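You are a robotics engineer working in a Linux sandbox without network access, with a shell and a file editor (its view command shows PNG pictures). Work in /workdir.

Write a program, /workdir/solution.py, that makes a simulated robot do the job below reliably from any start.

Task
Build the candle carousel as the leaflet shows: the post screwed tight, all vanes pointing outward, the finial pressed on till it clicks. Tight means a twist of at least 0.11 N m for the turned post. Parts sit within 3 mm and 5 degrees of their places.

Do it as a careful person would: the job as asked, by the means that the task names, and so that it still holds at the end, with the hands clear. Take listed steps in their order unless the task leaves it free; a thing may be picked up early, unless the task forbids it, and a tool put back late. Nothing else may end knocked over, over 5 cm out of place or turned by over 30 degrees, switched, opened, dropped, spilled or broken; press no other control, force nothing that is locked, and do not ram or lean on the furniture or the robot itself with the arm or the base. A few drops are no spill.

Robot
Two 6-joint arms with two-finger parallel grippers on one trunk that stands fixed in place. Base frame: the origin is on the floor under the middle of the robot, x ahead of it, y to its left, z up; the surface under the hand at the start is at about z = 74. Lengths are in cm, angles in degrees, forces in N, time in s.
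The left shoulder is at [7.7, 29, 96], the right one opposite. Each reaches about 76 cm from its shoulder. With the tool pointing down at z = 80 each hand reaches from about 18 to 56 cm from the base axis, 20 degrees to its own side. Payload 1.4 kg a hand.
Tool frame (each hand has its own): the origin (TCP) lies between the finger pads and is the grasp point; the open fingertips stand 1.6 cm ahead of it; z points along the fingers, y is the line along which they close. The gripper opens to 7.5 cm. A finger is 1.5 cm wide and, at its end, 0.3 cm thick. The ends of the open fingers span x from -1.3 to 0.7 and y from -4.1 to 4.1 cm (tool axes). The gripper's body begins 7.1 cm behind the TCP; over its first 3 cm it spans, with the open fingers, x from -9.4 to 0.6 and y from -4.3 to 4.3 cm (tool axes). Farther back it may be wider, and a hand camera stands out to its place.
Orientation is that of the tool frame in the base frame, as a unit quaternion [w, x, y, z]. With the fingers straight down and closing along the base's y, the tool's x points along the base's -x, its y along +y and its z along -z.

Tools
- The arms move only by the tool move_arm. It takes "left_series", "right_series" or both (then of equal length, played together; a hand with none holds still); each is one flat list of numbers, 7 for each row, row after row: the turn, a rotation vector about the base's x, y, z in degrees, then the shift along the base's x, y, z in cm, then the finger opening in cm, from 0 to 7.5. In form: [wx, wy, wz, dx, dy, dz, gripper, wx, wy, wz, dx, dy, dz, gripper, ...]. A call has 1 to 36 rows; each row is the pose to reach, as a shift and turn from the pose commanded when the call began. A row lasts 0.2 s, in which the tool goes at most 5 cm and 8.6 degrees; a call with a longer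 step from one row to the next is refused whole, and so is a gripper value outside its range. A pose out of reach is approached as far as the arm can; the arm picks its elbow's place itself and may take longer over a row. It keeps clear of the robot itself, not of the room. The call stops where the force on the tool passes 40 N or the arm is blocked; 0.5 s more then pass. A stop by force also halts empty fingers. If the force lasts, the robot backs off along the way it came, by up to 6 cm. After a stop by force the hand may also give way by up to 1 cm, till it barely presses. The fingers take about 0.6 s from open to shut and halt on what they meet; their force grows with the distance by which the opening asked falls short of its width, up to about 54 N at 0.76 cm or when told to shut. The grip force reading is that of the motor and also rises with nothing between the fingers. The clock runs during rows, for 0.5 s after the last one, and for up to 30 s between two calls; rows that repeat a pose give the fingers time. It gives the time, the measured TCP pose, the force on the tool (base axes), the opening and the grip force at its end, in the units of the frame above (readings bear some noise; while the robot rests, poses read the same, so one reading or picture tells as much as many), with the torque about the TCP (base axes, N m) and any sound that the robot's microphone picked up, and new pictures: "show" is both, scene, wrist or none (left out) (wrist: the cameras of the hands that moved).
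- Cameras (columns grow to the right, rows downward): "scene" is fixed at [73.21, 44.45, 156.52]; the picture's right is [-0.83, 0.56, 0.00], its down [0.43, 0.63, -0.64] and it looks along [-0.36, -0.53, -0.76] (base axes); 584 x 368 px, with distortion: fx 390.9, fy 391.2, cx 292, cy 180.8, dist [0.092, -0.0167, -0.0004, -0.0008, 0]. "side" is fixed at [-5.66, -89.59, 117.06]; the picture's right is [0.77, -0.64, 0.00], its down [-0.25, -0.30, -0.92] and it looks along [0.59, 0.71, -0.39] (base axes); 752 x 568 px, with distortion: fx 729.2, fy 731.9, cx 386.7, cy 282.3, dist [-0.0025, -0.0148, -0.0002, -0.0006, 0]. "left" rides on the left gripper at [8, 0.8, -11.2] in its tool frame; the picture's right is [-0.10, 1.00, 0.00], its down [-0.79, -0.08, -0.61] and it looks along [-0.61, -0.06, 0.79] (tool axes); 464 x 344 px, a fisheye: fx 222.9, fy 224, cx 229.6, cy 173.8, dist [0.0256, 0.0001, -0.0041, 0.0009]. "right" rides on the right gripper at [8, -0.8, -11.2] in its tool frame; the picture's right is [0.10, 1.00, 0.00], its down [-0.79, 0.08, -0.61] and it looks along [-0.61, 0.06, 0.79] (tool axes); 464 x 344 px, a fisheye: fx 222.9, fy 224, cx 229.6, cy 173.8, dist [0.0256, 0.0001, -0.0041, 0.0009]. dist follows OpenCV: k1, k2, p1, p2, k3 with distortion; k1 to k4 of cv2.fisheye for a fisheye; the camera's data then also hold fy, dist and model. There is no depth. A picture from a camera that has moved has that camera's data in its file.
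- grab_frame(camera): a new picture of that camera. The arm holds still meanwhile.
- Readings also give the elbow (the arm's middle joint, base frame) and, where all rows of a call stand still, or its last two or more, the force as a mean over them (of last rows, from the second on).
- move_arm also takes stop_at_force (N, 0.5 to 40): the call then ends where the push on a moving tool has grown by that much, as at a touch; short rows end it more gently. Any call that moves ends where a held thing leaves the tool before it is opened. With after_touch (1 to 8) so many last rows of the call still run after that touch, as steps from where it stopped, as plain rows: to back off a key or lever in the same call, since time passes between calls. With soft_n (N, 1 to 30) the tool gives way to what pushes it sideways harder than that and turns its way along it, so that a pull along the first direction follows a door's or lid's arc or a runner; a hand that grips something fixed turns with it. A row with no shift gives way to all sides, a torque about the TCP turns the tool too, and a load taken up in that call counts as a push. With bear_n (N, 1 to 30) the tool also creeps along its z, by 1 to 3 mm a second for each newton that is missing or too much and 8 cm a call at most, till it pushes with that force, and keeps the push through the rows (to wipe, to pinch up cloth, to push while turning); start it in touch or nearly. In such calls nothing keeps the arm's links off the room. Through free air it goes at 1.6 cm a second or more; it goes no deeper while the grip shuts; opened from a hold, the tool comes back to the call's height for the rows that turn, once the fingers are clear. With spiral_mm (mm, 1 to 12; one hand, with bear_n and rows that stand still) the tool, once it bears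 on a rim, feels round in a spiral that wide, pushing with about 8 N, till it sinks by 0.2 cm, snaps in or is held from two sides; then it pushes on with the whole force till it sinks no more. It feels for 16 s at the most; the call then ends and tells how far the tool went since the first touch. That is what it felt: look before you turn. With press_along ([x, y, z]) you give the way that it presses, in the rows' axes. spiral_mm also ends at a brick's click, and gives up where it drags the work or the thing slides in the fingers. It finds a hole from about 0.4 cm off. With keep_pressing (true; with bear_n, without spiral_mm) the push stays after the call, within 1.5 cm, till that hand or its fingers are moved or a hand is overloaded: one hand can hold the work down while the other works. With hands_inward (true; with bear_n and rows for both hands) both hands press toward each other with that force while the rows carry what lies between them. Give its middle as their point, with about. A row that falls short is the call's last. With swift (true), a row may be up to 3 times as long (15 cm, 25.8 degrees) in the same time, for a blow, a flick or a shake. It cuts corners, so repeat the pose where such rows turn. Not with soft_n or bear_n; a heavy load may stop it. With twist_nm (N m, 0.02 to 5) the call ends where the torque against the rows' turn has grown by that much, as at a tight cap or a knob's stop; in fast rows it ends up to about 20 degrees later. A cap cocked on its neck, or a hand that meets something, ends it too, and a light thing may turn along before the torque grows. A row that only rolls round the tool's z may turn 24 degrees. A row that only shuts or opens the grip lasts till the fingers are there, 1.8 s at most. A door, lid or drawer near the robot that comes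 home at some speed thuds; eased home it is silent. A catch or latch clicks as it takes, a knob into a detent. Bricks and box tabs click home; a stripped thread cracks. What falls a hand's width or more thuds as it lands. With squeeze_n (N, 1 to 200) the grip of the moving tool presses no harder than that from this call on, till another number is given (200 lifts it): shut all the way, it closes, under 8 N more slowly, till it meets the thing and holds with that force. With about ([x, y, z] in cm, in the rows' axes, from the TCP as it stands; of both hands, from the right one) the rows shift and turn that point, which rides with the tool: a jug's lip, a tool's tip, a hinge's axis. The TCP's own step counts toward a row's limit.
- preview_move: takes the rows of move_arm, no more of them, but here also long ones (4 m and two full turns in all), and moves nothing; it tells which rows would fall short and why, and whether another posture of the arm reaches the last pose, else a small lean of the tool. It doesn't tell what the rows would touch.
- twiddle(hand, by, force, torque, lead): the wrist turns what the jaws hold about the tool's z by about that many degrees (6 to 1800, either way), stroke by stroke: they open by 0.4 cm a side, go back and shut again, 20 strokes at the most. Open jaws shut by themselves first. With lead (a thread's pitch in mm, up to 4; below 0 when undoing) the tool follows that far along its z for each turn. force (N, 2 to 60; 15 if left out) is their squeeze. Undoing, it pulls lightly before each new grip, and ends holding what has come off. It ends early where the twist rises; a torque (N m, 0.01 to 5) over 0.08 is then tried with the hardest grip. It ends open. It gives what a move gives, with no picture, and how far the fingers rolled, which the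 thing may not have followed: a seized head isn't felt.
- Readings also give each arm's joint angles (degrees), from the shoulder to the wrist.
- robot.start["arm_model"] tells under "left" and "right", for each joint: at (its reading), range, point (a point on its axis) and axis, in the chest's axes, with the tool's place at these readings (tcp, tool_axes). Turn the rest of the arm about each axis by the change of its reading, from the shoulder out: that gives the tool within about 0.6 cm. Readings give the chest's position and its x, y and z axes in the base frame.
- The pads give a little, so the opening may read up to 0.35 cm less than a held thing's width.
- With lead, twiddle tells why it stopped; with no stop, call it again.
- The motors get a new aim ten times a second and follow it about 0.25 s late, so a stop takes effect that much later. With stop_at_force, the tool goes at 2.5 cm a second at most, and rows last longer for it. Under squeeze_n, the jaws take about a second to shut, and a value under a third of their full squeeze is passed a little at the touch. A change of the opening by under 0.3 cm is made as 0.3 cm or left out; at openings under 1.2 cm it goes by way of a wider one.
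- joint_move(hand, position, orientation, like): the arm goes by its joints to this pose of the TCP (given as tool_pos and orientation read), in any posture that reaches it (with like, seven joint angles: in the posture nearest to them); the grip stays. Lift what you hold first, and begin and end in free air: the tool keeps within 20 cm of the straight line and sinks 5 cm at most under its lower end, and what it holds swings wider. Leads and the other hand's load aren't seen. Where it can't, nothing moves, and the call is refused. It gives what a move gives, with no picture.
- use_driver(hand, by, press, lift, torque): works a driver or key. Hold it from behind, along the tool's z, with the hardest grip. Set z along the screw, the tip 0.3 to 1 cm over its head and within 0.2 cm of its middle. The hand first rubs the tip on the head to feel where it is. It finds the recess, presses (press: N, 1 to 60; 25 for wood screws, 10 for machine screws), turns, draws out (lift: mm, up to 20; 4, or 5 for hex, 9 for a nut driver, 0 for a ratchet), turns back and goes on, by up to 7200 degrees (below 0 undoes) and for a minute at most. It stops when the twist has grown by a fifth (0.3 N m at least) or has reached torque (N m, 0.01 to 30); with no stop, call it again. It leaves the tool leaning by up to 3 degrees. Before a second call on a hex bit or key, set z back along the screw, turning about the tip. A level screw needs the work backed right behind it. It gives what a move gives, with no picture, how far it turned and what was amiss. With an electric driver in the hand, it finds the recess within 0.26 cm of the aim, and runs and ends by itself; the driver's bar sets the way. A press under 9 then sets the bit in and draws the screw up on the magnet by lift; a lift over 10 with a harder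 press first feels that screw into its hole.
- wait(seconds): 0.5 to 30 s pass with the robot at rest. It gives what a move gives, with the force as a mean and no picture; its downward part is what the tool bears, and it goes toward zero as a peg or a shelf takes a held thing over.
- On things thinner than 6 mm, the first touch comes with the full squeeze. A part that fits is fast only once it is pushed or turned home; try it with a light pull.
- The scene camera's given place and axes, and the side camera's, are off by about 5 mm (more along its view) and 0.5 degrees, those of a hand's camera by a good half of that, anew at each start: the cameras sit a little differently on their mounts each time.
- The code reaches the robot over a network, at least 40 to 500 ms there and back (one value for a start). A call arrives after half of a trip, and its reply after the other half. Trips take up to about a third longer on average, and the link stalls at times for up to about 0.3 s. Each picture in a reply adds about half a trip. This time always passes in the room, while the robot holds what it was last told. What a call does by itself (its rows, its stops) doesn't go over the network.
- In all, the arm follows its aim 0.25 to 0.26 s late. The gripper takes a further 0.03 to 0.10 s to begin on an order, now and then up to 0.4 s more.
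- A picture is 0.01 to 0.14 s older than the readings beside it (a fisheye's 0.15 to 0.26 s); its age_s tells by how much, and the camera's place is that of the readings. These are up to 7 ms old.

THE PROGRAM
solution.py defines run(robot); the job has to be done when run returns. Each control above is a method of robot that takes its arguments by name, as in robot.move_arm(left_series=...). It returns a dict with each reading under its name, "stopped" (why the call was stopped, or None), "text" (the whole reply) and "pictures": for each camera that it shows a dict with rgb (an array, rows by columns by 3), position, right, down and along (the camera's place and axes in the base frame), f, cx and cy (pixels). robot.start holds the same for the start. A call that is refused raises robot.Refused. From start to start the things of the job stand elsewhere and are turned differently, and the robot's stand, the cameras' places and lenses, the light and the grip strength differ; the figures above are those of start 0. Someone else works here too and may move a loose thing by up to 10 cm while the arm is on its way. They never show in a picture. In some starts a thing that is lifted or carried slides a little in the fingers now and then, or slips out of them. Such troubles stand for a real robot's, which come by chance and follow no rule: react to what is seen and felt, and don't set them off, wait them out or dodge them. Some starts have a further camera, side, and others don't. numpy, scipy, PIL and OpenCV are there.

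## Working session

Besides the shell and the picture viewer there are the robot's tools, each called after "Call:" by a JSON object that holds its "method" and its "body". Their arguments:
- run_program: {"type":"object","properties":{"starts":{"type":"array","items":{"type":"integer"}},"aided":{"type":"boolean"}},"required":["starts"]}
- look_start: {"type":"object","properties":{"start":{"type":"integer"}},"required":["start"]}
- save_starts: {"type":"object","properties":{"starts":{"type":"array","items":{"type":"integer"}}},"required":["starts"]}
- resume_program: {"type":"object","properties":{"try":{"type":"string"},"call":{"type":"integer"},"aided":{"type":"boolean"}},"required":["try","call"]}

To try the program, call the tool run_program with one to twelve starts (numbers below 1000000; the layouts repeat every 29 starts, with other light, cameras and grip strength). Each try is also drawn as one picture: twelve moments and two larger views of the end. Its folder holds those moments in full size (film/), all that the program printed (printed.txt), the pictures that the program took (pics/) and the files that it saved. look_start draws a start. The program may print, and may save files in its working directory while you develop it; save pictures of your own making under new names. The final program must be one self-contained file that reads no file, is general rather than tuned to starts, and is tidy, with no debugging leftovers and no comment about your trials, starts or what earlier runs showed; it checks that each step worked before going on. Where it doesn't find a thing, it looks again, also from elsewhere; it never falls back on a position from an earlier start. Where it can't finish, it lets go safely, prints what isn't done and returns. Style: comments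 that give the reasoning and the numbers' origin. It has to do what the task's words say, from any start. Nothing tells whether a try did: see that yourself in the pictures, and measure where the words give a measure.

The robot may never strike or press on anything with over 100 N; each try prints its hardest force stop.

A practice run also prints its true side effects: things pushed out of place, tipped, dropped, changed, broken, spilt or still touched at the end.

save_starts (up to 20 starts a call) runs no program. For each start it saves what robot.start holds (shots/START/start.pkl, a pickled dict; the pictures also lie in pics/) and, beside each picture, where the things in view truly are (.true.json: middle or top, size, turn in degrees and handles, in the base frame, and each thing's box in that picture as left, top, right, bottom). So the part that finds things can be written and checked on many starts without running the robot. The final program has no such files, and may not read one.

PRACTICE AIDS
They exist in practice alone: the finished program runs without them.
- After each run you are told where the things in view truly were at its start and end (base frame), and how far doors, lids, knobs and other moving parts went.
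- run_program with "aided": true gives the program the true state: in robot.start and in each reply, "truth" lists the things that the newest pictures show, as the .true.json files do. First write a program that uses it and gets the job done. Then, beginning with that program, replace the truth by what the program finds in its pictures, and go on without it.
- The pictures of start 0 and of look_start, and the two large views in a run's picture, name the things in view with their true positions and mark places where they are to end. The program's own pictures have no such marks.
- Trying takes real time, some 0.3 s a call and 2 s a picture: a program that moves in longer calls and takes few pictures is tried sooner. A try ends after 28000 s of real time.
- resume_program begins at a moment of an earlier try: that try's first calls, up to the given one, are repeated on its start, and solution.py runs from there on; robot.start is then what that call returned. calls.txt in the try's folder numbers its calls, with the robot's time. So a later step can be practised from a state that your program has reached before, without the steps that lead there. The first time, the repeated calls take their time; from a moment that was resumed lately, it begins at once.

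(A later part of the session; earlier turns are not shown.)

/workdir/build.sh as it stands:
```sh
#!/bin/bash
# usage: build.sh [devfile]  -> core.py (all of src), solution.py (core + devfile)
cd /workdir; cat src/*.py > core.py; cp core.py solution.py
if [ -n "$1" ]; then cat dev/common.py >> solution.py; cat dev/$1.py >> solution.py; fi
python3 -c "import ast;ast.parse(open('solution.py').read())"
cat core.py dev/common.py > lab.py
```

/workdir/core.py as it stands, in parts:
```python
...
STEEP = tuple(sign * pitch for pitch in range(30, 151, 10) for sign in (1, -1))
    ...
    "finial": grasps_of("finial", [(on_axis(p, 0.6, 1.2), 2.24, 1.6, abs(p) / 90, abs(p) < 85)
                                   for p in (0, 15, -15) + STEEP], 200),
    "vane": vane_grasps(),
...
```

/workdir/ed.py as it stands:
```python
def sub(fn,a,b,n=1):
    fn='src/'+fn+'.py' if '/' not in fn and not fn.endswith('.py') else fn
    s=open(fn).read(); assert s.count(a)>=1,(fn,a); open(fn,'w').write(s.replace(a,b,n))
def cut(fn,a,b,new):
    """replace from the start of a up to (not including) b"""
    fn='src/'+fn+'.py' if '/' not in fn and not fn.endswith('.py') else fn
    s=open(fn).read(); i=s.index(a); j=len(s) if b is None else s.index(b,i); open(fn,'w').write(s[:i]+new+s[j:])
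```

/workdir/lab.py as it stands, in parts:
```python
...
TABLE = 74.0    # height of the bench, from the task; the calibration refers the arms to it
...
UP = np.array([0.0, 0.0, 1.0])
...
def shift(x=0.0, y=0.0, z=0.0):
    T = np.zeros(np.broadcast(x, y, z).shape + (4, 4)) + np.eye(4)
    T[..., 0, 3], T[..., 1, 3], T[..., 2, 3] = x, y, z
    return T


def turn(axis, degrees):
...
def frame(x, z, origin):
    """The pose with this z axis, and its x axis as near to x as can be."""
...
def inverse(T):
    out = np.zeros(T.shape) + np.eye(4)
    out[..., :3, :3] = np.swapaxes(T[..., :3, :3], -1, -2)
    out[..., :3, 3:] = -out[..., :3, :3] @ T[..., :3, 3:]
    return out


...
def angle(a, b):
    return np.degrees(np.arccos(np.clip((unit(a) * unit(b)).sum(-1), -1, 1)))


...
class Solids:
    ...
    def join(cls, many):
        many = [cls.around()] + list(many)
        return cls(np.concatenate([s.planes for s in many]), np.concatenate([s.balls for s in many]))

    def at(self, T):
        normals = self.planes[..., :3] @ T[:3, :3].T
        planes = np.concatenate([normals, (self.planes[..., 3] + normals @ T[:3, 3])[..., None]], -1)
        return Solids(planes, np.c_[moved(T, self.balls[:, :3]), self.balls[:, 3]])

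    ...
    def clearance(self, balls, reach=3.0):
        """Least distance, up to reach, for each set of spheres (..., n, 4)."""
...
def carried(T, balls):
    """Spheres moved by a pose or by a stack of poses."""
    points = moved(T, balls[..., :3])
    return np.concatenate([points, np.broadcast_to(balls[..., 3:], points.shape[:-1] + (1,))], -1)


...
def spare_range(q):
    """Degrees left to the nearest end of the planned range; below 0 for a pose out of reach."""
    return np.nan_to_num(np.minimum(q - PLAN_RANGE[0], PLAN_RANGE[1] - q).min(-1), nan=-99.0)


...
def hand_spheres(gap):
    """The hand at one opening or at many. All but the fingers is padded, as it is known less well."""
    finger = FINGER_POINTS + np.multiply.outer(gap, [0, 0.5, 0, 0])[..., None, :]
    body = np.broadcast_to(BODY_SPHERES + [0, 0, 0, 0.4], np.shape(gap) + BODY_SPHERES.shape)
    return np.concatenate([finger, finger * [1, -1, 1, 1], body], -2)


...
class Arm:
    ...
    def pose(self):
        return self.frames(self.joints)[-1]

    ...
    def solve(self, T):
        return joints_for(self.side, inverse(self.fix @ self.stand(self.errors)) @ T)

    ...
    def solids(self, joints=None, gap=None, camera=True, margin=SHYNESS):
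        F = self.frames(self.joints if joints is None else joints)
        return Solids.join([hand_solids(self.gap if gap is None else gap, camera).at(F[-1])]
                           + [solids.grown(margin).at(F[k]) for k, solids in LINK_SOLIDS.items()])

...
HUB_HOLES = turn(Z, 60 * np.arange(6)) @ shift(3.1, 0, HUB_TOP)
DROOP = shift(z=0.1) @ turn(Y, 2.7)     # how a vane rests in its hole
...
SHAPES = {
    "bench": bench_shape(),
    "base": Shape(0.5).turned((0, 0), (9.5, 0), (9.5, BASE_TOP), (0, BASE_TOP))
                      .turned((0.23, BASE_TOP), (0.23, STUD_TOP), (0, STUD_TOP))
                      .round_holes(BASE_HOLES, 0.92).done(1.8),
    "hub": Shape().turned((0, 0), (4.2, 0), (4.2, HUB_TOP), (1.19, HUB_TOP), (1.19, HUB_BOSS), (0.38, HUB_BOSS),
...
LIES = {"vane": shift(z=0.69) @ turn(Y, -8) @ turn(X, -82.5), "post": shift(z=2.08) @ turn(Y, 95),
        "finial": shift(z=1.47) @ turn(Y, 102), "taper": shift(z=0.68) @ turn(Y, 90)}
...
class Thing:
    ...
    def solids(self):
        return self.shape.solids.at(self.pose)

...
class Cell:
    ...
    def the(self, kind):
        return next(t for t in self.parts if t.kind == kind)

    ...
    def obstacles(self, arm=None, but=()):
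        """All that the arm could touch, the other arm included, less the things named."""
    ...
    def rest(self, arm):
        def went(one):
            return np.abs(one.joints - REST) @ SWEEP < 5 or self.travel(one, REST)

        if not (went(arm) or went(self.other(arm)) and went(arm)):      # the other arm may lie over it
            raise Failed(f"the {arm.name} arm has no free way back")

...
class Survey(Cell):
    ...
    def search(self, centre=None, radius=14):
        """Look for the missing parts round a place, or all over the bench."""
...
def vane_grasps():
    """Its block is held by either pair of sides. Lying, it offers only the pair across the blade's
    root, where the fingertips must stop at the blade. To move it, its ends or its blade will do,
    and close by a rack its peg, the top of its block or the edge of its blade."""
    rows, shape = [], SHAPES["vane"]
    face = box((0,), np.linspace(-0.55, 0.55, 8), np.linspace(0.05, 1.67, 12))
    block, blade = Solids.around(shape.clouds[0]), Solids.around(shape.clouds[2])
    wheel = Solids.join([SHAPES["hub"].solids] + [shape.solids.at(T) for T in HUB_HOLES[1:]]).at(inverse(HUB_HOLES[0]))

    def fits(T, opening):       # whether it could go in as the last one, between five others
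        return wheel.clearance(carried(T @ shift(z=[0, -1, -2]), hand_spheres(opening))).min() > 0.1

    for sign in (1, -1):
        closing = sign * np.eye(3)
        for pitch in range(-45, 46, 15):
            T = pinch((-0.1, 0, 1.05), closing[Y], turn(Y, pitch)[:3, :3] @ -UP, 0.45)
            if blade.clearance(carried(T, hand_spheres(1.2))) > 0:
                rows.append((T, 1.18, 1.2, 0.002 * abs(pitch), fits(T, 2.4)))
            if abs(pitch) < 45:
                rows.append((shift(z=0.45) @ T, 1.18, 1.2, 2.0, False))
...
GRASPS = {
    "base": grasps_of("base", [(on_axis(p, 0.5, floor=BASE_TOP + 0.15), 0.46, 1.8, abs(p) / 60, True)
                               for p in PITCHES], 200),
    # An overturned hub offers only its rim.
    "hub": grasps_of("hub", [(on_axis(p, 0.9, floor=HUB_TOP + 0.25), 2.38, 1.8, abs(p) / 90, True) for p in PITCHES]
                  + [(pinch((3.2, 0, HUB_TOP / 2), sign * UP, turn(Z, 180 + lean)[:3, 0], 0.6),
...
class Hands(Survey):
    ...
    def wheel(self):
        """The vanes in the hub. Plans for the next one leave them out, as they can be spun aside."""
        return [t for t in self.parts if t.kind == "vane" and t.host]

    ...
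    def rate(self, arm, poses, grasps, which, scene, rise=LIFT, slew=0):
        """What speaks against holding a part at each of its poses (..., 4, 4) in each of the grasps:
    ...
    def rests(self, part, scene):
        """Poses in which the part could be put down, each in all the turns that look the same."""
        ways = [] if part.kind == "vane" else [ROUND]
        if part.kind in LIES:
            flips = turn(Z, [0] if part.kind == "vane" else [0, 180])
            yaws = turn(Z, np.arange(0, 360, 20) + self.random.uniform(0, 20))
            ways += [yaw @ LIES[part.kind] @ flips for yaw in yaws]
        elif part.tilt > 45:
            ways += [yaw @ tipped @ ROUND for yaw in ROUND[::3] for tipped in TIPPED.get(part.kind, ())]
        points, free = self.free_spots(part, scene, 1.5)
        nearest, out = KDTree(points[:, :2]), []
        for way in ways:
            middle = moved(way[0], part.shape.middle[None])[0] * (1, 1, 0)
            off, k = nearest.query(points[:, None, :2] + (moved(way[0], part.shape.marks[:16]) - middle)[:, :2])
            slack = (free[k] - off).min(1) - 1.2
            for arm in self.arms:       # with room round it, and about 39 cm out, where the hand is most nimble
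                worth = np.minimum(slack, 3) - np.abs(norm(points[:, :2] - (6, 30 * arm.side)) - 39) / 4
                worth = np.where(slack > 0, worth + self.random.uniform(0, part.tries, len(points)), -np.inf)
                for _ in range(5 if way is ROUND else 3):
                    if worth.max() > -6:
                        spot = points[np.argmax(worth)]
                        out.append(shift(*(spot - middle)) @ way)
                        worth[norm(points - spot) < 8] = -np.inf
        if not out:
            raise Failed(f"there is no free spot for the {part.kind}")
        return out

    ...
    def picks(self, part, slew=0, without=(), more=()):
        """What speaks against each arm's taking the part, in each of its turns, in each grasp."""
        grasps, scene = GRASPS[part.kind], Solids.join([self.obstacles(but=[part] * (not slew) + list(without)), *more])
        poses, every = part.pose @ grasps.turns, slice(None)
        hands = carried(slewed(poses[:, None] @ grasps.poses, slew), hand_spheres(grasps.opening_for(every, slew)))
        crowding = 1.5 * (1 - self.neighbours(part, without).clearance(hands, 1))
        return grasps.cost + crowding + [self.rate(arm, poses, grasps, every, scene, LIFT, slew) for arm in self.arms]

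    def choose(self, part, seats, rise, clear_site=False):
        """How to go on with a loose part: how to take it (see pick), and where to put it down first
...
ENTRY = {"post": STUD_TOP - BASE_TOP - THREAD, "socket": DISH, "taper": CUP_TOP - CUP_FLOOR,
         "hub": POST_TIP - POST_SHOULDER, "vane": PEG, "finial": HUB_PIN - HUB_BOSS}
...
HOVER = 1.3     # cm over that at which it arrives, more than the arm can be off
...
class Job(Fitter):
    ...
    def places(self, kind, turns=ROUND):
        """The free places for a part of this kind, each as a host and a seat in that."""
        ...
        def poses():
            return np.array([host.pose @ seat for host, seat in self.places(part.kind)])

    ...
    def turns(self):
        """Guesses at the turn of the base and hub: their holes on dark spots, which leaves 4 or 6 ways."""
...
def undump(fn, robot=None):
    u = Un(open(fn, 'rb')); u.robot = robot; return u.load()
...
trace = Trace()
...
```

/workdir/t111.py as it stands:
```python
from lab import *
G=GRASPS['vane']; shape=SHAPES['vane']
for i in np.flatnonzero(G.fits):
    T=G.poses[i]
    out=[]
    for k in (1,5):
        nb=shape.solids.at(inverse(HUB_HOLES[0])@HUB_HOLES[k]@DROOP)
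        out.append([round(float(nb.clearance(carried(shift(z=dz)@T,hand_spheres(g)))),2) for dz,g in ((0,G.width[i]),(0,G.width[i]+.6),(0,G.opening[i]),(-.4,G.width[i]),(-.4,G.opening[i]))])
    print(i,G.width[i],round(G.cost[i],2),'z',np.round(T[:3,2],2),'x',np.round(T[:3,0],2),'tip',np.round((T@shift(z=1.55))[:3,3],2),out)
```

```bash
cd /workdir && awk '/STEP.*fitted 16/{p=1} p' runs/042_start126/trace.txt | grep "pick\|put\|FAIL\|STEP\|dip\|sink" | cut -c1-150 | tail -32; sed -n '84,223p' src/40_shapes.py; for r in runs/04[12]_start*; do echo -n "$r: "; grep "pick finial" $r/trace.txt | awk '{printf "%s:%s(%s) ", $5,$6,$NF}'; echo; done
```

```text
[1204 2278s] pick finial right 11 0 [ 43.7 -57.4  75.2] 45
[1214 2290s] put finial [ 43.6 -58.9  75.5] 102 0
[1222 2299s] pick finial right 12 0 [ 42.  -60.4  75.1] 36
[1224 2304s] FAILURE Failed('the finial lies otherwise than it seemed') tool < pick < fetch < fit < step < work
[1224 2305s] pick finial right 16 0 [ 42.2 -60.3  75. ] 23
[1236 2316s] put finial [ 45.2 -55.9  75.5] 102 0
[1244 2327s] pick finial right 14 0 [ 43.5 -57.3  75.2] 38
[1253 2337s] put finial [ 46.3 -57.1  75.5] 102 0
[1261 2351s] pick finial right 18 0 [ 45.1 -59.1  75.1] 14
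[1271 2362s] put finial [ 43.3 -55.6  75.5] 102 0
[1279 2373s] pick finial right 16 0 [ 42.1 -57.3  75.3] 25
[1291 2386s] put finial [ 43.4 -54.1  75.5] 102 0
[1299 2397s] pick finial right 14 0 [ 42.1 -55.9  75.2] 35
[1308 2407s] put finial [ 43.7 -58.9  75.5] 102 0
[1316 2417s] FAILURE Failed('the finial could not be turned the right way') fetch < fit < step < work
[1316 2419s] pick finial right 18 0 [ 41.8 -60.3  75.1] 14
[1325 2428s] put finial [ 44.9 -58.7  75.5] 102 0
[1333 2439s] pick finial right 20 0 [ 43.5 -60.5  75.2] 6
[1344 2449s] put finial [ 46.3 -55.6  75.5] 102 0
[1352 2461s] pick finial right 14 0 [ 45.1 -57.5  75.3] 38
[1362 2472s] put finial [ 43.7 -54.4  75.5] 102 0
[1370 2483s] pick finial right 17 0 [ 42.  -55.7  75.1] 14
[1380 2496s] put finial [ 45.2 -55.9  75.5] 102 0
[1388 2506s] pick finial right 12 0 [ 43.5 -57.5  75.1] 32
[1413 2546s] dip finial False False
[1423 2560s] dip finial False True
[1425 2568s] sink 3 [ 0.16 -0.02 -0.27 -0.01  0.14  0.05] [8.0, 0.3, 2.6] 
[1426 2572s] sink 9 [ 0.42  0.2  -0.02 -0.03  0.01 -0.09] [-5.4, 3.1, 8.8] 
[1427 2575s] sink 15 [ 0.01  0.15 -0.12 -0.09  0.23 -0.32] [5.4, 0.6, 13.1] 
[1432 2585s] STEP 1432 cpu 201 fitted 17
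[1446 2619s] STEP 1446 cpu 201 fitted 17
[1458 2638s] STEP 1458 cpu 203 fitted 17


BASE_TOP, STUD_TOP, POST_SHOULDER, POST_TIP = 1.7, 3.0, 14.17, 16.76
HUB_TOP, HUB_BOSS, HUB_PIN, PEG = 1.8, 3.9, 4.75, 1.43
DISH, CUP_FLOOR, CUP_TOP = 1.12, 1.4, 3.25
BASE_HOLES = turn(Z, 45 + 90 * np.arange(4)) @ shift(7.2, 0, BASE_TOP)
HUB_HOLES = turn(Z, 60 * np.arange(6)) @ shift(3.1, 0, HUB_TOP)
DROOP = shift(z=0.1) @ turn(Y, 2.7)     # how a vane rests in its hole
# A vane's origin is the top of its peg, its x runs along the blade, which is pitched about x.
BLADE = shift(z=0.83) @ turn(X, 31.5)
BLADE_OUTLINE = [(0.69, -0.52), (6.58, -2.07), (7.77, -1.48), (8.27, 0), (7.77, 1.48), (6.58, 2.07), (0.69, 0.52)]
# The bench's origin is the middle of its front edge. Three racks are screwed to it.
BENCH_DEPTH, BENCH_HALF_WIDTH = 66.9, 64.8
RACKS = ((shift(10.8, -28.8), 1.8, 15.0, 2.1), (shift(10.8, 28.8), 2.0, 13.5, 1.5), (shift(19.8, 28.8), 1.8, 13.5, 2.1))
VANE_RACK_HOLES = shift(10.8, -28.8 + 5.2 * (np.arange(6) - 2.5), 2.1)
SOCKET_RACK_HOLES = shift(10.8, 28.8 + 7.2 * (np.arange(4) - 1.5), 1.5)
TAPER_RACK_SEATS = shift(19.81, 28.79 + 7.21 * (np.arange(4) - 1.5), 0.6)
# What must only be kept clear of: the goods along the bench's back, the walls behind and left of
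# it, and the leaflet, which leans back on a stand (its origin is the middle of its foot).
WALLS = Solids.around(box((54, 70), (-70, 70), (0, 13)), box((BENCH_DEPTH, 90), (-80, 80), (0, 90)),
                      box((-40, 90), (BENCH_HALF_WIDTH + 3, 90), (0, 90)))
LEAFLET_HALF_WIDTH = 21.2
LEAFLET = Solids.around(np.vstack([box((0, 20.6), (-21.5, 21.5), (0,)), box((16.3,), (-21.5, 21.5), (28,))]))


def bench_shape():
    shape = Shape(0.7)
    for T, half_x, half_y, height in RACKS:
        shape.block(half_x, half_y, 0, height, T)
    front = box((0,), np.linspace(-60, 60, 100), (0,))
    shape.edge(front, np.eye(3)[Y], UP, unit([0.01, 0, -1]), SMOOTH)
    return shape.square_holes(VANE_RACK_HOLES, 0.54).round_holes(SOCKET_RACK_HOLES, 1.02).done()


SHAPES = {
    "bench": bench_shape(),
    "base": Shape(0.5).turned((0, 0), (9.5, 0), (9.5, BASE_TOP), (0, BASE_TOP))
                      .turned((0.23, BASE_TOP), (0.23, STUD_TOP), (0, STUD_TOP))
                      .round_holes(BASE_HOLES, 0.92).done(1.8),
    "hub": Shape().turned((0, 0), (4.2, 0), (4.2, HUB_TOP), (1.19, HUB_TOP), (1.19, HUB_BOSS), (0.38, HUB_BOSS),
                          (0.38, HUB_PIN), (0, HUB_PIN)).square_holes(HUB_HOLES, 0.54).done(),
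    "post": Shape().turned((0, 0), (2.09, 0), (2.09, 1.42), (0.88, 3.01), (1.31, 4.93), (1.32, 11.15), (0.99, 12.33),
                           (1.07, 13.4), (0.23, POST_SHOULDER), (0.22, POST_TIP), (0, POST_TIP)).done(14),
    "vane": Shape().block(0.69, 0.59, 0, 1.72).block(0.47, 0.47, -PEG, 0).prism(BLADE_OUTLINE, -0.1, 0.1, BLADE).done(),
    "socket": Shape().turned((0, 0), (0.85, 0), (0.85, DISH), (1.75, DISH), (1.87, 1.32), (0.88, 1.2), (0.88, 3.05),
                             (0.93, CUP_TOP), (0, CUP_TOP)).round_holes([shift(z=CUP_TOP)], 0.78).done(),
    "taper": Shape().turned((0, 0), (0.68, 0), (0.68, 5.55), (0.47, 6.4), (0.12, 6.75), (0, 6.75)).done(),
    "finial": Shape().turned((0, 0), (1.04, 0), (1.16, 1.55), (1.07, 2.05), (0.68, 2.9), (0.42, 3.4), (0.04, 4.0),
                             (0, 4.0)).done(),
}
COUNTS = {"base": 1, "hub": 1, "post": 1, "taper": 4, "socket": 4, "finial": 1, "vane": 6}
# How parts come to lie on the bench top, as the pictures show them.
LIES = {"vane": shift(z=0.69) @ turn(Y, -8) @ turn(X, -82.5), "post": shift(z=2.08) @ turn(Y, 95),
        "finial": shift(z=1.47) @ turn(Y, 102), "taper": shift(z=0.68) @ turn(Y, 90)}
# Halfway stops for righting what has been overturned. The hub is let go aslant, and falls flat.
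TIPPED = {"socket": (shift(z=0.67) @ turn(Y, 52), shift(z=2.25) @ turn(Y, 116)), "hub": (shift(z=2.3) @ turn(Y, 33),)}


# Doubts about a pose: tilts and turn in degrees, shifts in cm. In a grip (tool axes) the pads
# settle one shift and two turns; the rest can slide.
STANDING, LYING = np.array([0.03, 0.03, 8, 0.5, 0.5, 0.004]), np.array([6, 6, 8, 0.5, 0.5, 0.3])
GRIPPED, GAUGED = np.array([0.8, 6, 0.8, 0.25, 0.012, 0.25]), np.array([0.2, 0.3, 0.2, 0.01, 0.005, 0.01])
CARRIED = np.array([0.8, 1, 0.8, 0.05, 0.012, 0.05])    # for the hand's own camera, which sees no depth
SEATED = np.array([0.6, 0.6, 0.6, 0.06, 0.06, 0.06])


class Thing:
    def __init__(self, kind, pose):
        self.kind, self.shape, self.pose = kind, SHAPES[kind], pose
        self.in_hand = None     # its pose in the tool frame while a hand holds it
        self.host, self.seat = None, None   # what it is fitted to, and its pose in that one's frame
        self.anchor = None      # where a grip, seat or rack should have it; repeated fits can't stray from that
        self.tries = 0          # how often handling it has failed

    @property
    def middle(self):
        return moved(self.pose, self.shape.middle[None])[0]

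    @property
    def tilt(self):
        return angle(self.pose[:3, 2], UP)

    @property
    def doubt(self):
        """How far it may be from where it is thought to be, as six spreads (see adjust)."""
        if self.in_hand is not None:       # the finial is round both ways, so the pads don't square it up
            return GRIPPED * ((8, 1, 8, 1, 2, 1) if self.kind == "finial" else 1)
        if self.host or self.anchor is not None:       # the hub is free to spin, and vanes rattle
            play = {"hub": (2, 2, 12, 1, 1, 1), "vane": (3, 3, 3, 2, 2, 2)}
            return SEATED * play.get(self.kind, (2, 2, 2, 1.5, 1.5, 1))
        return STANDING if self.tilt < 1 and abs(self.pose[2, 3] - TABLE) < 0.1 else LYING

    @property
    def rocks(self):
        """Whether it is the finial on its side, which lies steady on either of two bands of its bulb."""
        return self.kind == "finial" and self.in_hand is None and self.tilt > 80

    def other_guesses(self):
        """Where else it may have got to, each as a list of (thing, attribute, value)."""
        if self.in_hand is not None:        # swung about the pads' middle, and slid or sunk between them
            sunk = np.outer((0.8, 1.3, 1.8), -(self.pose @ inverse(self.in_hand))[2, 0:3:2])
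            slid = [shift(x, 0, 1 + z) @ turn(Y, swing) @ shift(z=-1) @ self.in_hand for swing in (0, 12, -12, 25, -25)
                    for x, z in ((0, 0), (0.5, 0), (-0.5, 0), (0, 0.5), (0, 1.0), *sunk)]
            return [[(self, "in_hand", T), (self, "anchor", T)] for T in slid]
        if self.host:
            return [[(hub, "seat", hub.seat @ turn(Z, spin))] for hub in self.line() if hub.kind == "hub"
                    for spin in (3, -3, 7, -7, 12, -12, 18, -18, 26, -26)]
        middle = shift(*self.middle)
        moves = [shift(x, y) @ middle @ turn(Z, yaw) @ inverse(middle)
                 for x, y, yaw in product((-1, 0, 1), (-1, 0, 1), (-12, 12))]
        if self.rocks:      # by 13 degrees, over the ridge between the bands
            ridge = frame(self.pose[:3, 2], UP, self.pose[:3, 3] + 2.05 * self.pose[:3, 2] - 1.07 * UP)
            moves += [ridge @ turn(Y, rock) @ inverse(ridge) for rock in (13, -13)]
        return [[(self, "pose", move @ self.pose)] for move in moves if self.anchor is None]

    def solids(self):
        return self.shape.solids.at(self.pose)

    def line(self):
        """Itself, what it is fitted to, and so on down."""
        return [self] + (self.host.line() if self.host else [])


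class Bench(Thing):
    leaflet = None      # its pose in the bench's frame

    def furniture(self):
        return Solids.join([WALLS, LEAFLET.at(self.leaflet)]).at(self.pose)

    def height_of(self, thing):
        """How high a thing's lowest point is over the bench top; what hangs over the edge doesn't count."""
        points = moved(inverse(self.pose) @ thing.pose, thing.shape.points)
        return points[points[:, 0] > 0, 2].min(initial=np.inf)


def carry_along(things):
    """Let fitted parts follow their hosts."""
    for thing in sorted(things, key=lambda t: len(t.line())):
        if thing.host:
            thing.pose = thing.host.pose @ thing.seat
runs/041_start102: right:14(19) right:9(43) right:11(43) right:12(35) right:18(13) right:13(36) right:12(34) right:16(22) right:15(24) right:12(33) right:11(43) right:12(36) 
runs/041_start103: right:12(29) right:14(21) right:12(31) 
runs/041_start105: right:17(2) right:12(32) 
runs/041_start106: right:13(21) right:12(32) 
runs/041_start107: right:11(32) right:12(32) 
runs/041_start108: right:22(23) right:24(27) right:12(33) 
runs/041_start109: right:14(63) right:12(31) 
runs/041_start110: right:13(20) right:12(32) 
runs/041_start92: right:20(8) right:12(33) 
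runs/041_start93: right:22(18) right:12(33) 
runs/041_start94: right:23(29) right:12(33) 
runs/041_start96: right:18(1) right:12(32) 
runs/042_start111: right:11(79) right:18(15) right:14(36) 
runs/042_start112: right:14(19) 
runs/042_start113: right:15(10) right:12(32) 
runs/042_start114: right:18(0) right:12(33) 
runs/042_start115: right:12(30) 
runs/042_start116: right:14(22) 
runs/042_start117: right:15(11) right:12(32) 
runs/042_start118: right:14(21) 
runs/042_start119: right:9(41) right:12(32) 
runs/042_start120: right:18(1) right:12(32) 
runs/042_start126: right:16(10) right:11(44) right:14(32) right:14(34) right:14(34) right:16(25) right:18(20) right:20(5) right:12(38) right:13(33) right:12(34) right:16(23) right:11(45) right:12(36) right:16(23) right:14(38) right:18(14) right:16(25) right:14(35) right:18(14) right:20(6) right:14(38) right:17(14) right:12(32) 
runs/042_start128: right:22(18) right:14(35) 
```

```bash
cd /workdir && cat > t114.py <<'E'
from lab import *
G=GRASPS['finial']
c=undump('runs/042_start126/f1097.pkl'); part=c.the('finial'); print(part.tilt,part.pose, c.site)
pit=[round(float(np.degrees(np.arctan2(-T[0,2],-T[2,2])))) for T in G.poses]; print(list(enumerate(pit)))
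part.pose=frame(-UP,part.pose[:3,2],part.pose[:3,3])
P=c.picks(part); print('picks',np.round(P.min(1)[1],2))
seats=np.array([h.pose@s for h,s in c.places('finial')]); fit=np.flatnonzero(G.fits)
print('finish',[np.round(c.rate(a,seats,G,fit,c.obstacles(but=[part]),ENTRY['finial']+HOVER).min(0),2) for a in c.arms])
R=c.arms[1]
for g in (9,10,11,12,13,14):
    for k in range(0,24):
        T=part.pose@G.turns[k]@G.poses[g]
        if abs(T[2,1])<.1 and T[2,2]<0:
            q=R.solve(T); b=carried(T,hand_spheres(G.opening[g])); print(g,k,round(angle(T[:3,2],-UP)),np.round(q),round(float(spare_range(q)),1),round((b[:,2]-b[:,3]).min()-TABLE,2),int(np.argmin(b[:,2]-b[:,3])))
E
OMP_NUM_THREADS=1 python3 t114.py
```

```text
114.53482343148063 [[  0.3    0.66  -0.69  44.76]
 [  0.29  -0.75  -0.59 -56.16]
 [ -0.91  -0.02  -0.42  75.92]
 [  0.     0.     0.     1.  ]] [42.73 -9.7  74.  ]
[(0, 0), (1, 15), (2, -15), (3, 30), (4, -30), (5, 40), (6, -40), (7, 50), (8, -50), (9, 60), (10, -60), (11, 70), (12, -70), (13, 80), (14, -80), (15, 90), (16, -90), (17, 100), (18, -100), (19, 110), (20, -110), (21, 120), (22, -120), (23, 130), (24, -130), (25, 140), (26, -140), (27, 150), (28, -150)]
picks [ inf  inf  inf  inf  inf  inf  inf  inf  inf  inf  inf 1.34  inf 1.45 1.43 1.58 1.55 1.72 1.68 1.89 1.83 2.09 2.09 2.35 2.57 3.55  inf  inf  inf]
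finish [array([ inf,  inf,  inf,  inf, 0.59, 1.58, 0.45,  inf, 0.45,  inf, 0.52,  inf, 0.58,  inf, 0.67]), array([ inf, 1.32, 0.79, 0.87, 0.53, 0.88, 0.45,  inf, 0.5 ,  inf, 0.59,  inf, 0.91,  inf,  inf])]
9 12 55 [-50.  56.  82.  43.  36. -91.] 18.8 -0.81 162
10 0 55 [-57.  70.  73.  47.  37.  78.] 22.7 -2.63 124
11 12 45 [-47.  53.  83.  41.  46. -86.] 23.7 0.54 4
12 0 45 [-55.  64.  78.  44.  46.  82.] 25.3 -0.62 124
13 12 35 [-43.  52.  83.  42.  56. -82.] 27.6 0.56 4
14 0 35 [-52.  59.  81.  42.  56.  86.] 23.7 0.53 0
```

```bash
cd /workdir && cat > /tmp/e.py <<'E'
import sys; sys.path.insert(0,'/workdir')
from ed import *
sub('40_shapes','''# Halfway stops for righting''','''ROCKED = shift(z=1.92) @ turn(Y, 115)   # the finial may rock over onto the next band of its bulb
# Halfway stops for righting''')
sub('80_hands','''            ways += [yaw @ LIES[part.kind] @ flips for yaw in yaws]
''','''            # A rocked finial offers fewer grasps; every other try reckons with that.
            lies = ROCKED if part.kind == "finial" and part.tries % 2 else LIES[part.kind]
            ways += [yaw @ lies @ flips for yaw in yaws]
''')
sub('75_grasps','''    wheel = Solids.join([SHAPES["hub"].solids] + [shape.solids.at(T) for T in HUB_HOLES[1:]]).at(inverse(HUB_HOLES[0]))

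    def fits(T, opening):       # whether it could go in as the last one, between five others
        return wheel.clearance(carried(T @ shift(z=[0, -1, -2]), hand_spheres(opening))).min() > 0.1
''','''    wheel = Solids.join([SHAPES["hub"].solids] + [shape.solids.at(T @ DROOP) for T in HUB_HOLES[1:]])

    def fits(T, opening):       # whether it could go in as the last one, between five others
        return wheel.clearance(carried(HUB_HOLES[0] @ T @ shift(z=[0, -1, -2]), hand_spheres(opening))).min() > 0.15
''')
E
python3 /tmp/e.py && ./build.sh full && OMP_NUM_THREADS=1 python3 t111.py | cut -c1-60; cat > t115.py <<'E'
from lab import *
import glob,re
G=GRASPS['finial']
for run in sorted(glob.glob('runs/04[12]_start*')):
    n=[l.split()[3] for l in open(run+'/trace.txt') if re.search('STEP.*fitted 16',l)][-1]
    c=undump(f'{run}/s{n}.pkl'); part=c.the('finial'); part.tries=1
    seats=np.array([h.pose@s for h,s in c.places('finial')]); out=[]
    if not len(seats): continue
    if part.tilt>80: part.pose=shift(*part.pose[:2,3],TABLE)@turn(Z,np.degrees(np.arctan2(part.pose[1,2],part.pose[0,2])))@ROCKED
    for hop in range(5):
        try: (arm,g,tw,slew),rest=c.choose(part,seats,ENTRY['finial']+HOVER)
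        except Failed as e: out.append(str(e)); break
        out.append((arm.name,int(g),slew))
        if rest is None: break
        part.pose=rest[0]; out.append((np.round(part.pose[:2,3]).tolist(),round(part.tilt)))
    print(run[5:],out,flush=True)
E
OMP_NUM_THREADS=1 python3 t115.py
```

```text
0 1.18 0.09 z [ 0.71  0.   -0.71] x [-0.71  0.   -0.71] tip 
1 1.18 0.06 z [ 0.5   0.   -0.87] x [-0.87  0.   -0.5 ] tip 
3 1.18 0.03 z [ 0.26  0.   -0.97] x [-0.97  0.   -0.26] tip 
5 1.18 0.0 z [ 0.  0. -1.] x [-1.  0.  0.] tip [-0.1  0.   0
7 1.18 0.03 z [-0.26  0.   -0.97] x [-0.97  0.    0.26] tip 
9 1.18 0.06 z [-0.5   0.   -0.87] x [-0.87  0.    0.5 ] tip 
28 1.38 0.72 z [ 0.    0.17 -0.98] x [0.   0.98 0.17] tip [ 
76 1.18 0.0 z [ 0.  0. -1.] x [1. 0. 0.] tip [-0.1  0.   0.6
78 1.18 0.03 z [-0.26  0.   -0.97] x [ 0.97  0.   -0.26] tip
80 1.18 0.06 z [-0.5   0.   -0.87] x [ 0.87  0.   -0.5 ] tip
82 1.18 0.09 z [-0.71  0.   -0.71] x [ 0.71  0.   -0.71] tip
100 1.38 0.69 z [ 0.    0.17 -0.98] x [ 0.   -0.98 -0.17] ti
101 1.38 0.59 z [ 0.    0.34 -0.94] x [ 0.   -0.94 -0.34] ti
102 1.38 0.44 z [ 0.    0.5  -0.87] x [ 0.   -0.87 -0.5 ] ti
103 1.38 0.59 z [ 0.    0.64 -0.77] x [ 0.   -0.77 -0.64] ti
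104 1.38 0.81 z [ 0.    0.77 -0.64] x [ 0.   -0.64 -0.77] ti
108 1.38 0.84 z [ 0.    0.82 -0.57] x [ 0.   -0.57 -0.82] ti
041_start102 [('right', 14, 0)]
041_start103 [('right', 18, 0), ([40.0, -56.0], 115), ('right', 14, 0)]
041_start105 [('right', 20, 0), ([50.0, -32.0], 115), ('right', 14, 0)]
041_start106 [('right', 15, 0), ([45.0, -22.0], 115), ('right', 14, 0)]Traceback (most recent call last):
  File "/workdir/t115.py", line 15, in <module>
    part.pose=rest[0]; out.append((np.round(part.pose[:2,3]).tolist(),round(part.tilt)))
              ~~~~^^^
IndexError: tuple index out of range
```

```bash
cd /workdir && cat > /tmp/e.py <<'E'
import sys; sys.path.insert(0,'/workdir')
from ed import *
sub('75_grasps','for p in (0, 15, -15) + STEEP], 200),','for p in (0, 15, -15) + STEEP + (-75,)], 200),')
E
python3 /tmp/e.py && ./build.sh full && sed -i "s/if rest is None: break/if rest is None or rest is ANYWHERE: out.append(rest); break/" t115.py && OMP_NUM_THREADS=1 python3 t114.py | head -9 | tail -4; OMP_NUM_THREADS=1 python3 t115.py
```

```text
picks [ inf  inf  inf  inf  inf  inf  inf  inf  inf  inf  inf 1.34  inf 1.45 1.43 1.58 1.55 1.72 1.68 1.89 1.83 2.09 2.09 2.35 2.57 3.55  inf  inf  inf 1.45]
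finish [array([ inf,  inf,  inf,  inf, 0.59, 1.58, 0.45,  inf, 0.45,  inf, 0.52,  inf, 0.58,  inf, 0.67, 0.61]), array([ inf, 1.32, 0.79, 0.87, 0.53, 0.88, 0.45,  inf, 0.5 ,  inf, 0.59,  inf, 0.91,  inf,  inf, 1.43])]
9 12 55 [-50.  56.  82.  43.  36. -91.] 18.8 -0.81 162
10 0 55 [-57.  70.  73.  47.  37.  78.] 22.7 -2.63 124
041_start102 [('right', 14, 0), None]
041_start103 [('right', 20, 0), ([40.0, -56.0], 115), ('right', 29, 0), None]
041_start105 [('right', 21, 0), ([50.0, -45.0], 115), ('right', 29, 0), None]
041_start106 [('right', 15, 0), ([45.0, -22.0], 115), ('right', 29, 0), None]
041_start107 [('right', 13, 0), ([41.0, -57.0], 115), ('right', 29, 0), None]
041_start108 [('right', 26, 0), ([46.0, -32.0], 115), ('right', 14, 0), None]
041_start109 [('right', 29, 0), None]
041_start110 [('right', 15, 0), ([43.0, -44.0], 115), ('right', 14, 0), None]
041_start92 [('right', 22, 0), ([50.0, -39.0], 115), ('right', 14, 0), None]
041_start93 [('right', 24, 0), ([50.0, -33.0], 115), ('right', 14, 0), None]
041_start94 [('right', 19, 0), ([46.0, -45.0], 115), ('right', 29, 0), None]
041_start96 [('right', 24, 0), ([42.0, -45.0], 115), ('right', 29, 0), None]
042_start111 [('right', 20, 0), ([41.0, -62.0], 115), ('right', 14, 0), None]
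042_start112 [('right', 20, 0), ([45.0, -35.0], 115), ('right', 29, 0), None]
042_start113 [('right', 17, 0), ([41.0, -50.0], 115), ('right', 14, 0), None]
042_start114 [('right', 20, 0), ([40.0, -50.0], 115), ('right', 29, 0), None]
042_start115 [('right', 14, 0), None]
042_start116 [('right', 19, 0), ([36.0, -63.0], 115), ('right', 14, 0), None]
042_start117 [('right', 19, 0), ([43.0, -43.0], 115), ('right', 29, 0), None]
042_start118 [('right', 20, 0), ([44.0, -22.0], 115), ('right', 29, 0), None]
042_start119 [('right', 11, 0), ([40.0, -50.0], 115), ('right', 14, 0), None]
042_start120 [('right', 20, 0), ([41.0, -46.0], 115), ('right', 14, 0), None]
042_start126 [('right', 29, 0), None]
042_start128 [('right', 24, 0), ([46.0, -55.0], 115), ('right', 29, 0), None]
```

```bash
cd /workdir; awk '/STEP.*fitted 10/{p=1} /STEP.*fitted 16/{p=0} p' runs/042_start128/trace.txt | grep "pick\|put\|FAIL\|STEP\|found\|closed" | cut -c1-170 | head -90; echo; grep -B14 -A6 "FAILURE" runs/042_start118/trace.txt | tail -70 | cut -c1-190
```

```text
[648 1472s] STEP 648 cpu 132 fitted 10
[648 1474s] pick vane right 103 0 [ 43.9 -27.   75. ] 43
[655 1484s] closed 1.29 [-0.09 -0.57  0.07 -0.47  0.01  0.09]
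[657 1487s] put vane [ 46.6 -59.5  74.7] 83 0.35
[666 1503s] STEP 666 cpu 135 fitted 10
[666 1505s] pick vane right 27 0 [ 42.2 -40.6  75.3] 47
[673 1514s] closed 0.14 [-0.28 -0.25 -0.25 -0.16  0.17  0.1 ]
[675 1517s] put vane [ 60.7 -49.6  74.7] 83 0
[683 1533s] pick vane right 69 0 [ 59.6 -53.2  75.3] 48
[690 1544s] closed 0.14 [ 0.04  0.14  0.06  0.03 -0.01  0.02]
[692 1547s] put vane [ 55.4 -28.5  74.7] 83 0
[700 1562s] pick vane right 104 0 [ 59.2 -27.5  75.3] 22
[707 1571s] closed 1.29 [ 0.06  0.37 -0.27  0.05  0.    0.15]
[828 1748s] STEP 828 cpu 146 fitted 11
[828 1749s] pick vane left 104 0 [64.  44.2 75.3] 24
[837 1760s] closed 1.29 [-0.45 -0.95 -0.18 -0.07 -0.09  0.07]
[880 1843s] STEP 880 cpu 155 fitted 12
[880 1843s] pick vane right 104 0 [ 44.7 -56.3  75.3] 24
[890 1855s] closed 1.29 [ 0.66 -0.32  0.57 -0.08 -0.08  0.1 ]
[911 1900s] STEP 911 cpu 158 fitted 13
[911 1901s] pick vane right 24 15 [ 67.8 -42.8  75.3] 61
[918 1911s] closed 0.07 [ 0.17 -1.67  0.11 -1.23 -0.1  -0.13]
[920 1914s] FAILURE Lost('the vane is not where it was') pick < fetch < fit < step < work
[940 1951s] found 1 [('vane', ([ 68.4, -45.2,  75.3]), 82)] missing [] []
[940 1952s] STEP 940 cpu 163 fitted 13
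[948 1966s] closed 0.71 [ 0.26  0.22 -0.27 -0.06  0.11  0.  ]
[952 1984s] pick vane right 104 0 [ 49.1 -52.3  75.3] 23
[961 1995s] closed 1.29 [ 0.13  0.11 -0.49  0.12 -0.05  0.03]
[986 2045s] STEP 986 cpu 166 fitted 14
[986 2046s] FAILURE Blocked('no way was found to take the vane') choose < fetch < fit < step < work
[998 2068s] STEP 998 cpu 169 fitted 14
[998 2068s] STEP 998 cpu 169 fitted 14
[998 2069s] pick vane right 24 -15 [ 68.4 -45.2  75.3] 60
[1005 2080s] closed 0.1 [-2.25 -1.71  0.55 -1.09  1.26  0.12]
[1007 2083s] FAILURE Failed("the vane can't be brought to its place as it is held") best_of < landing < put_down < fetch < fit < step < work
[1017 2109s] STEP 1017 cpu 172 fitted 14
[1017 2110s] put vane [ 65.4 -25.8  78.1] 119 0
[1025 2123s] STEP 1025 cpu 174 fitted 14
[1025 2124s] pick vane right 76 0 [ 50.6 -39.7  75.3] 10
[1035 2137s] closed 1.22 [ 0.97  0.8   0.71  0.16 -0.19  0.31]
[1037 2140s] put vane [ 58.2 -52.6  75.5] 11 0
[1037 2140s] FAILURE Failed("the right arm can't reach that far") reach < put_down < fetch < fit < step < work
[1040 2144s] put vane [ 57.3 -52.4  75.5] 11 0
[1048 2158s] STEP 1048 cpu 176 fitted 14
[1048 2160s] pick vane right 35 15 [ 67.9 -24.5  77. ] 41
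[1050 2165s] FAILURE Failed('the vane lies otherwise than it seemed') tool < pick < fetch < fit < step < work
[1050 2165s] pick vane right 101 0 [ 58.1 -57.   75.7] 40
[1059 2176s] closed 0.0 [-0.15 -0.01  0.71  0.06 -0.01 -0.01]
[1061 2178s] FAILURE Lost('the vane is not where it was') pick < fetch < fit < step < work
[1069 2191s] found 1 [('vane', ([ 58.2, -56.1,  75.3]), 83)] missing [] []
[1069 2191s] STEP 1069 cpu 180 fitted 14
[1069 2192s] pick vane right 35 30 [ 66.9 -23.   76.8] 38
[1074 2201s] FAILURE Failed('the vane lies otherwise than it seemed') tool < pick < fetch < fit < step < work
[1074 2203s] pick vane right 56 0 [ 58.2 -56.1  75.3] 39
[1081 2212s] closed 0.14 [-0.06 -0.07  0.39  0.03  0.01  0.01]
[1083 2215s] put vane [ 47.8 -55.2  74.7] 83 0
[1091 2229s] pick vane right 104 0 [ 50.6 -57.4  75.3] 22
[1098 2237s] closed 1.29 [ 0.06  0.07  0.13  0.04 -0.13 -0.01]
[1119 2287s] STEP 1119 cpu 186 fitted 15
[1119 2288s] pick vane right 33 0 [ 67.3 -23.8  76.2] 36
[1130 2304s] closed 0.0 [ 0.01  0.62 -0.35  0.26  0.01  0.4 ]
[1132 2306s] FAILURE Lost('the vane is not where it was') pick < fetch < fit < step < work
[1146 2327s] found 1 [('vane', ([ 67.8, -24.8,  75.2]), 82)] missing [] []
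[1146 2327s] STEP 1146 cpu 190 fitted 15
[1146 2329s] pick vane right 33 0 [ 67.8 -24.8  75.3] 24
[1156 2341s] closed 1.33 [ 0.72 -0.05 -0.45  0.42 -0.25  0.17]
[1158 2344s] put vane [ 45.7 -56.1  74.7] 83 0
[1171 2370s] closed 0.71 [ 0.18  0.06  0.03 -0.02  0.01  0.13]
[1175 2382s] pick vane right 104 0 [ 48.9 -57.7  75.3] 24
[1183 2391s] closed 1.29 [-0.41  0.29  0.17  0.12  0.06  0.06]

[167 438s] pick post left 39 0 [50.3 11.3 75.5] 5
[170 448s] look post 0.69 [-0.03 -0.03 -0.  ]
[172 450s] look post 0.58 [-0.03  0.01 -0.15]
[175 453s] closed 2.43 [ 0.09  0.09  0.12 -0.01 -0.06 -0.05]
--
[388 836s] pick socket left 0 0 [50.4 22.6 75.6] 0
[390 839s] look socket 0.8 [ 0.05 -0.03 -0.  ]
[392 841s] look socket 0.75 [-0.03 -0.04 -0.  ]
[395 844s] closed 1.84 [-0.12  0.4   0.11 -0.05  0.06 -0.08]
[397 847s] look socket 0.68 [ 0.19  0.01 -0.08]
[401 868s] watch [ 16.75 -17.06  18.33]
[403 869s] look socket 0.64 [ 0.31  0.01 -0.03] base 0.89 [-0.02  0.01 -0.  ]
[403 869s] off [-0.    0.16  2.1 ] [ 1.82  1.16 -0.14] grip [-1.04  0.42  0.02 -0.05  0.01  0.01]
[407 874s] look socket 0.6 [-0.08  0.08 -0.08] base 0.89 [ 0.01 -0.02  0.  ]
[407 874s] off [0.02 0.35 1.58] [ 9.86 -1.87 -0.26] grip [-0.02 -0.01  0.    0.   -0.   -0.01]
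[412 888s] guessed socket 0.48 82 90
[412 888s] look socket 0.61 [ 0.16 -0.38  0.47] base 0.89 [-0.03  0.01 -0.  ]
[412 888s] off [0.3  0.05 0.53] [  0.21 -11.35   0.06] grip [-0.07  0.78 -0.1  -0.29 -0.   -0.38]
[412 888s] dip socket True False
[412 888s] FAILURE Failed("the left arm can't reach that far") glide < enter < fit < step < work
[419 906s] inspect [('base', (0.87)), ('socket', (0.59)), ('post', (0.75))]
[419 906s] STEP 419 cpu 92 fitted 2
[421 917s] watch [  3.46 -20.99   4.24]
[423 923s] guessed socket 0.53 85 87
[423 923s] look socket 0.53 [ 0.08 -0.27 -0.26] base 0.88 [-0.05  0.01  0.  ]
[423 923s] off [-0.09 -0.24  1.98] [-0.66  5.02  0.01] grip [ 0.81  5.77  0.   -0.55 -0.01 -0.04]
--
[461 993s] look socket 0.55 [-0.01 -0.09  0.07] base 0.89 [-0.04  0.04  0.  ]
[461 993s] off [0.05 0.01 0.15] [-0.14  0.08  0.46] grip [-0.05  0.04 -0.   -0.    0.    0.  ]
[461 993s] dip socket True True
[462 996s] sink 3 [-0.14 -0.19  0.    0.18  0.01  0.18] [8.7, -14.2, 0.4] 
[467 1001s] look base 0.92 [-0.04 -0.05 -0.  ] socket 0.7 [ 0.08 -0.11  0.13]
[467 1001s] left [ 0.9   0.66 -0.08  0.08  0.1   0.13]
[467 1001s] STEP 467 cpu 100 fitted 4
[467 1001s] pick socket left 0 0 [34.3 47.8 75.6] 0
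[469 1005s] look socket 0.74 [0. 0. 0.]
[471 1007s] look socket 0.67 [-0.   -0.01  0.  ]
[474 1010s] closed 1.84 [ 0.5   0.18  0.09  0.06 -0.03  0.05]
[476 1013s] look socket 0.68 [ 0.12  0.06 -0.09]
[477 1016s] STOP [  56.19   30.2   111.01   38.44   88.76 -100.35] [ -8.    22.08 104.52  42.08  89.91 -19.87] stopped in row 9 (left hand): the held thing left the tool; the commanded pose 
[478 1016s] renewed [ -8.    22.08 104.52  42.08  89.91 -19.87] [ -8.03  22.08 104.51  42.08  89.9  -19.9 ]
[478 1016s] FAILURE Stopped('the left arm was stopped: stopped in row 9 (left hand): the held thing left the tool; the commanded pose is now the measured one') send < follow < travel < reach
[499 1049s] found 1 [('socket', ([38.7, 40. , 75.6]), 0)] missing [] []
[499 1050s] STEP 499 cpu 104 fitted 4
[499 1050s] pick socket left 3 0 [38.7 40.  75.6] 24
[502 1058s] look socket 0.81 [-0. -0. -0.]
[504 1059s] look socket 0.79 [-0.    0.02 -0.  ]
[507 1062s] closed 1.84 [ 0.08  0.05 -0.25  0.01 -0.01  0.18]
--
[597 1209s] off [ 0.   -0.22  2.15] [1.68 1.01 0.35] grip [-0.01  0.06 -0.01  0.   -0.   -0.  ]
[597 1209s] dip taper False False
[600 1212s] look taper 0.63 [ 0.08  0.19 -0.23] socket 0.62 [0.   0.1  0.03] base 0.86 [-0.    0.02 -0.  ]
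[600 1212s] off [0.48 0.06 2.59] [-1.04 -2.23 -0.32] grip [-0.17 -1.83 -0.04 -0.11 -0.    0.11]
[606 1219s] look taper 0.64 [-0.06 -0.17  0.08] socket 0.62 [-0.01 -0.02  0.01] base 0.86 [ 0.01 -0.02 -0.  ]
[606 1219s] off [-0.16  0.03  2.23] [-0.11 -0.71 -0.15] grip [-0.04  0.21 -0.02  0.   -0.    0.  ]
[611 1224s] look taper 0.64 [-0.01  0.05 -0.01] socket 0.63 [ 0.    0.02 -0.01] base 0.85 [ 0.01  0.02 -0.  ]
[611 1224s] off [0.04 0.03 2.28] [ 0.07 -1.4  -0.3 ] grip [-0.04  0.18 -0.02  0.    0.    0.  ]
[614 1228s] look taper 0.61 [-0.02  0.01  0.05] socket 0.6 [ 0.02 -0.03  0.01] base 0.85 [-0.01 -0.03 -0.  ]
[614 1228s] off [-0.08  0.03  1.38] [-0.    0.43 -0.32] grip [-0.03  0.14 -0.01  0.   -0.    0.  ]
[614 1228s] dip taper False True
[616 1238s] sink 3 [ 0.12 -0.06 -0.49  0.01  0.02  0.1 ] [-8.7, 3.7, 8.2] 
[621 1246s] look socket 0.68 [-0.01  0.04 -0.03] base 0.86 [-0.01  0.05 -0.  ] taper 0.73 [-0.11 -0.    0.27]
[621 1246s] left [-0.14  0.42  0.01 -0.1   0.05  0.3 ]
[621 1246s] FAILURE Failed("the taper doesn't sit in its place") leave < fit < step < work
[633 1270s] inspect [('base', (0.87)), ('taper', (0.85)), ('socket', (0.66)), ('socket', (0.7)), ('socket', (0.69)), ('post', (0.77)), ('socket', (0.72))]
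[633 1270s] STEP 633 cpu 118 fitted 6
[633 1271s] pick taper left 9 0 [29.7  2.3 79.5] 49
[636 1277s] look taper 0.83 [-0.05  0.15 -0.05]
[638 1279s] look taper 0.7 [ 0.   -0.02 -0.01]
[641 1284s] closed 1.29 [-0.05  0.01 -0.    0.03  0.01 -0.01]
```

```bash
cd /workdir && head -30 t61.py; (OMP_NUM_THREADS=1 timeout 550 python3 t61.py 0 1 2 3 4 5 > /tmp/a.txt 2>&1 & OMP_NUM_THREADS=1 timeout 550 python3 t61.py 10 12 19 24 28 7 > /tmp/b.txt 2>&1; wait); cut -c1-260 /tmp/a.txt /tmp/b.txt | tail -40
```

```text
from t10 import *
import lab; lab.trace.__class__.__call__=lambda *a:None
# dry run of the plans: choose() for every part, teleporting
for s in map(int,sys.argv[1:]):
    fn=f'v/det{s}.pkl'
    c=undump(fn if os.path.exists(fn) and os.path.getmtime(fn)>time.time()-86400 and True else sorted(glob.glob(f'runs/*_start{s}/survey.pkl'))[-1]); c.__class__=Job; t0=time.time()
    for a in c.arms: a.fix=np.eye(4); a.lead=np.array([-FRICTION,FRICTION])
    for t in c.parts: t.tries=0
    c.clutter=Solids.around(); c.choose_site(); out=[]
    def plan(part,seats,rise,clear=False):
        txt=part.kind[:3]
        for _ in range(5):
            try: (arm,g,tw,slew),rest=c.choose(part,seats,rise,clear)
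            except Blocked: c.current=part; dump(c,f'v/blk{s}{part.kind}.pkl'); return txt+f' BLOCKED{np.round(part.middle[:2])}'
            txt+=arm.name[0].upper()+(f'({slew})' if slew else '')
            if rest is None: return txt
            part.pose=rest[0]; part.anchor=None
            if clear: return txt+'~'
        return txt+' LOOP'
    for t in c.parts:
        if t.kind!='base' and norm((moved(t.pose,t.shape.marks)-c.site)[:,:2]).min()<12: out.append(plan(t,c.seats_at_site(t.kind),LIFT,True))
    b=c.the('base'); out.append(plan(b,c.seats_at_site('base'),LIFT)); b.pose=shift(*c.site)@turn(Z,c.random.uniform(0,90))
    for kind in ORDER:
        if kind=='vane':
            for _ in range(8):
                h=c.hemmed_in()
                if not h: break
                out.append('HEM'+plan(h[0],c.seats_at_site(h[0].kind),LIFT,True)); h[0].tries+='BLOCK' in out[-1]
        for t in sorted([t for t in c.parts if t.kind==kind],key=lambda t:-t.middle[2]):
            pl=c.places(kind) if kind=='post' or c.the('post').host else []
0 [36. -6.] 27 socR~ socL~ vanR~ basR posLR socL socR socR socL tapL tapL tapL tapL hubR vanR vanR vanR vanRR vanRR vanRR finR
1 [37.  1.] 42 posL~ socL~ finL~ vanR~ vanR~ basL posLR socL socL socL socL tapL tapL tapL tapL hubR vanR vanRR vanR vanRR vanLL vanR finLL
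2 [36. -2.] 27 vanR~ socL~ basR posRR socL socL socL socL tapL tapL tapL tapL hubR vanRR vanR vanR vanRR vanRR vanRR finR
3 [40.  5.] 27 vanL~ socL~ basR posLLL socL socL socL socL tapL tapL tapL tapL hubR vanR vanR vanL vanR vanRR vanRR finRR
4 [40.  6.] 23 vanR~ posL~ basL posL socL socL socL socL tapL tapL tapL tapL hubR vanL vanRR vanRR vanRR vanRR vanR finRR
5 [41. -7.] 30 socL~ basR posLLR socL socR socL socL tapL tapL tapL tapL hubL vanR vanR vanRR vanRRR vanRR vanRR finRR
10 [ 43. -10.] 20 vanL(15)~ basR pos BLOCKED[71.  5.] socL socL socL socLR tapL tapL tapL tapL hubR vanR vanRR vanL vanRR vanRR vanRR finR
Traceback (most recent call last):
  File "/workdir/t61.py", line 9, in <module>
    c.clutter=Solids.around(); c.choose_site(); out=[]
                               ~~~~~~~~~~~~~^^
  File "/workdir/lab.py", line 2545, in choose_site
    points = moved(self.bench.pose, box(np.arange(7, 22, 0.5), np.arange(-12, 12, 0.5), (0,)))
                   ^^^^^^^^^^^^^^^
AttributeError: 'NoneType' object has no attribute 'pose'
```

```bash
cd /workdir && ./build.sh full && rm -rf v/src044 && cp -r src v/src044
```

```text
(no output)
```

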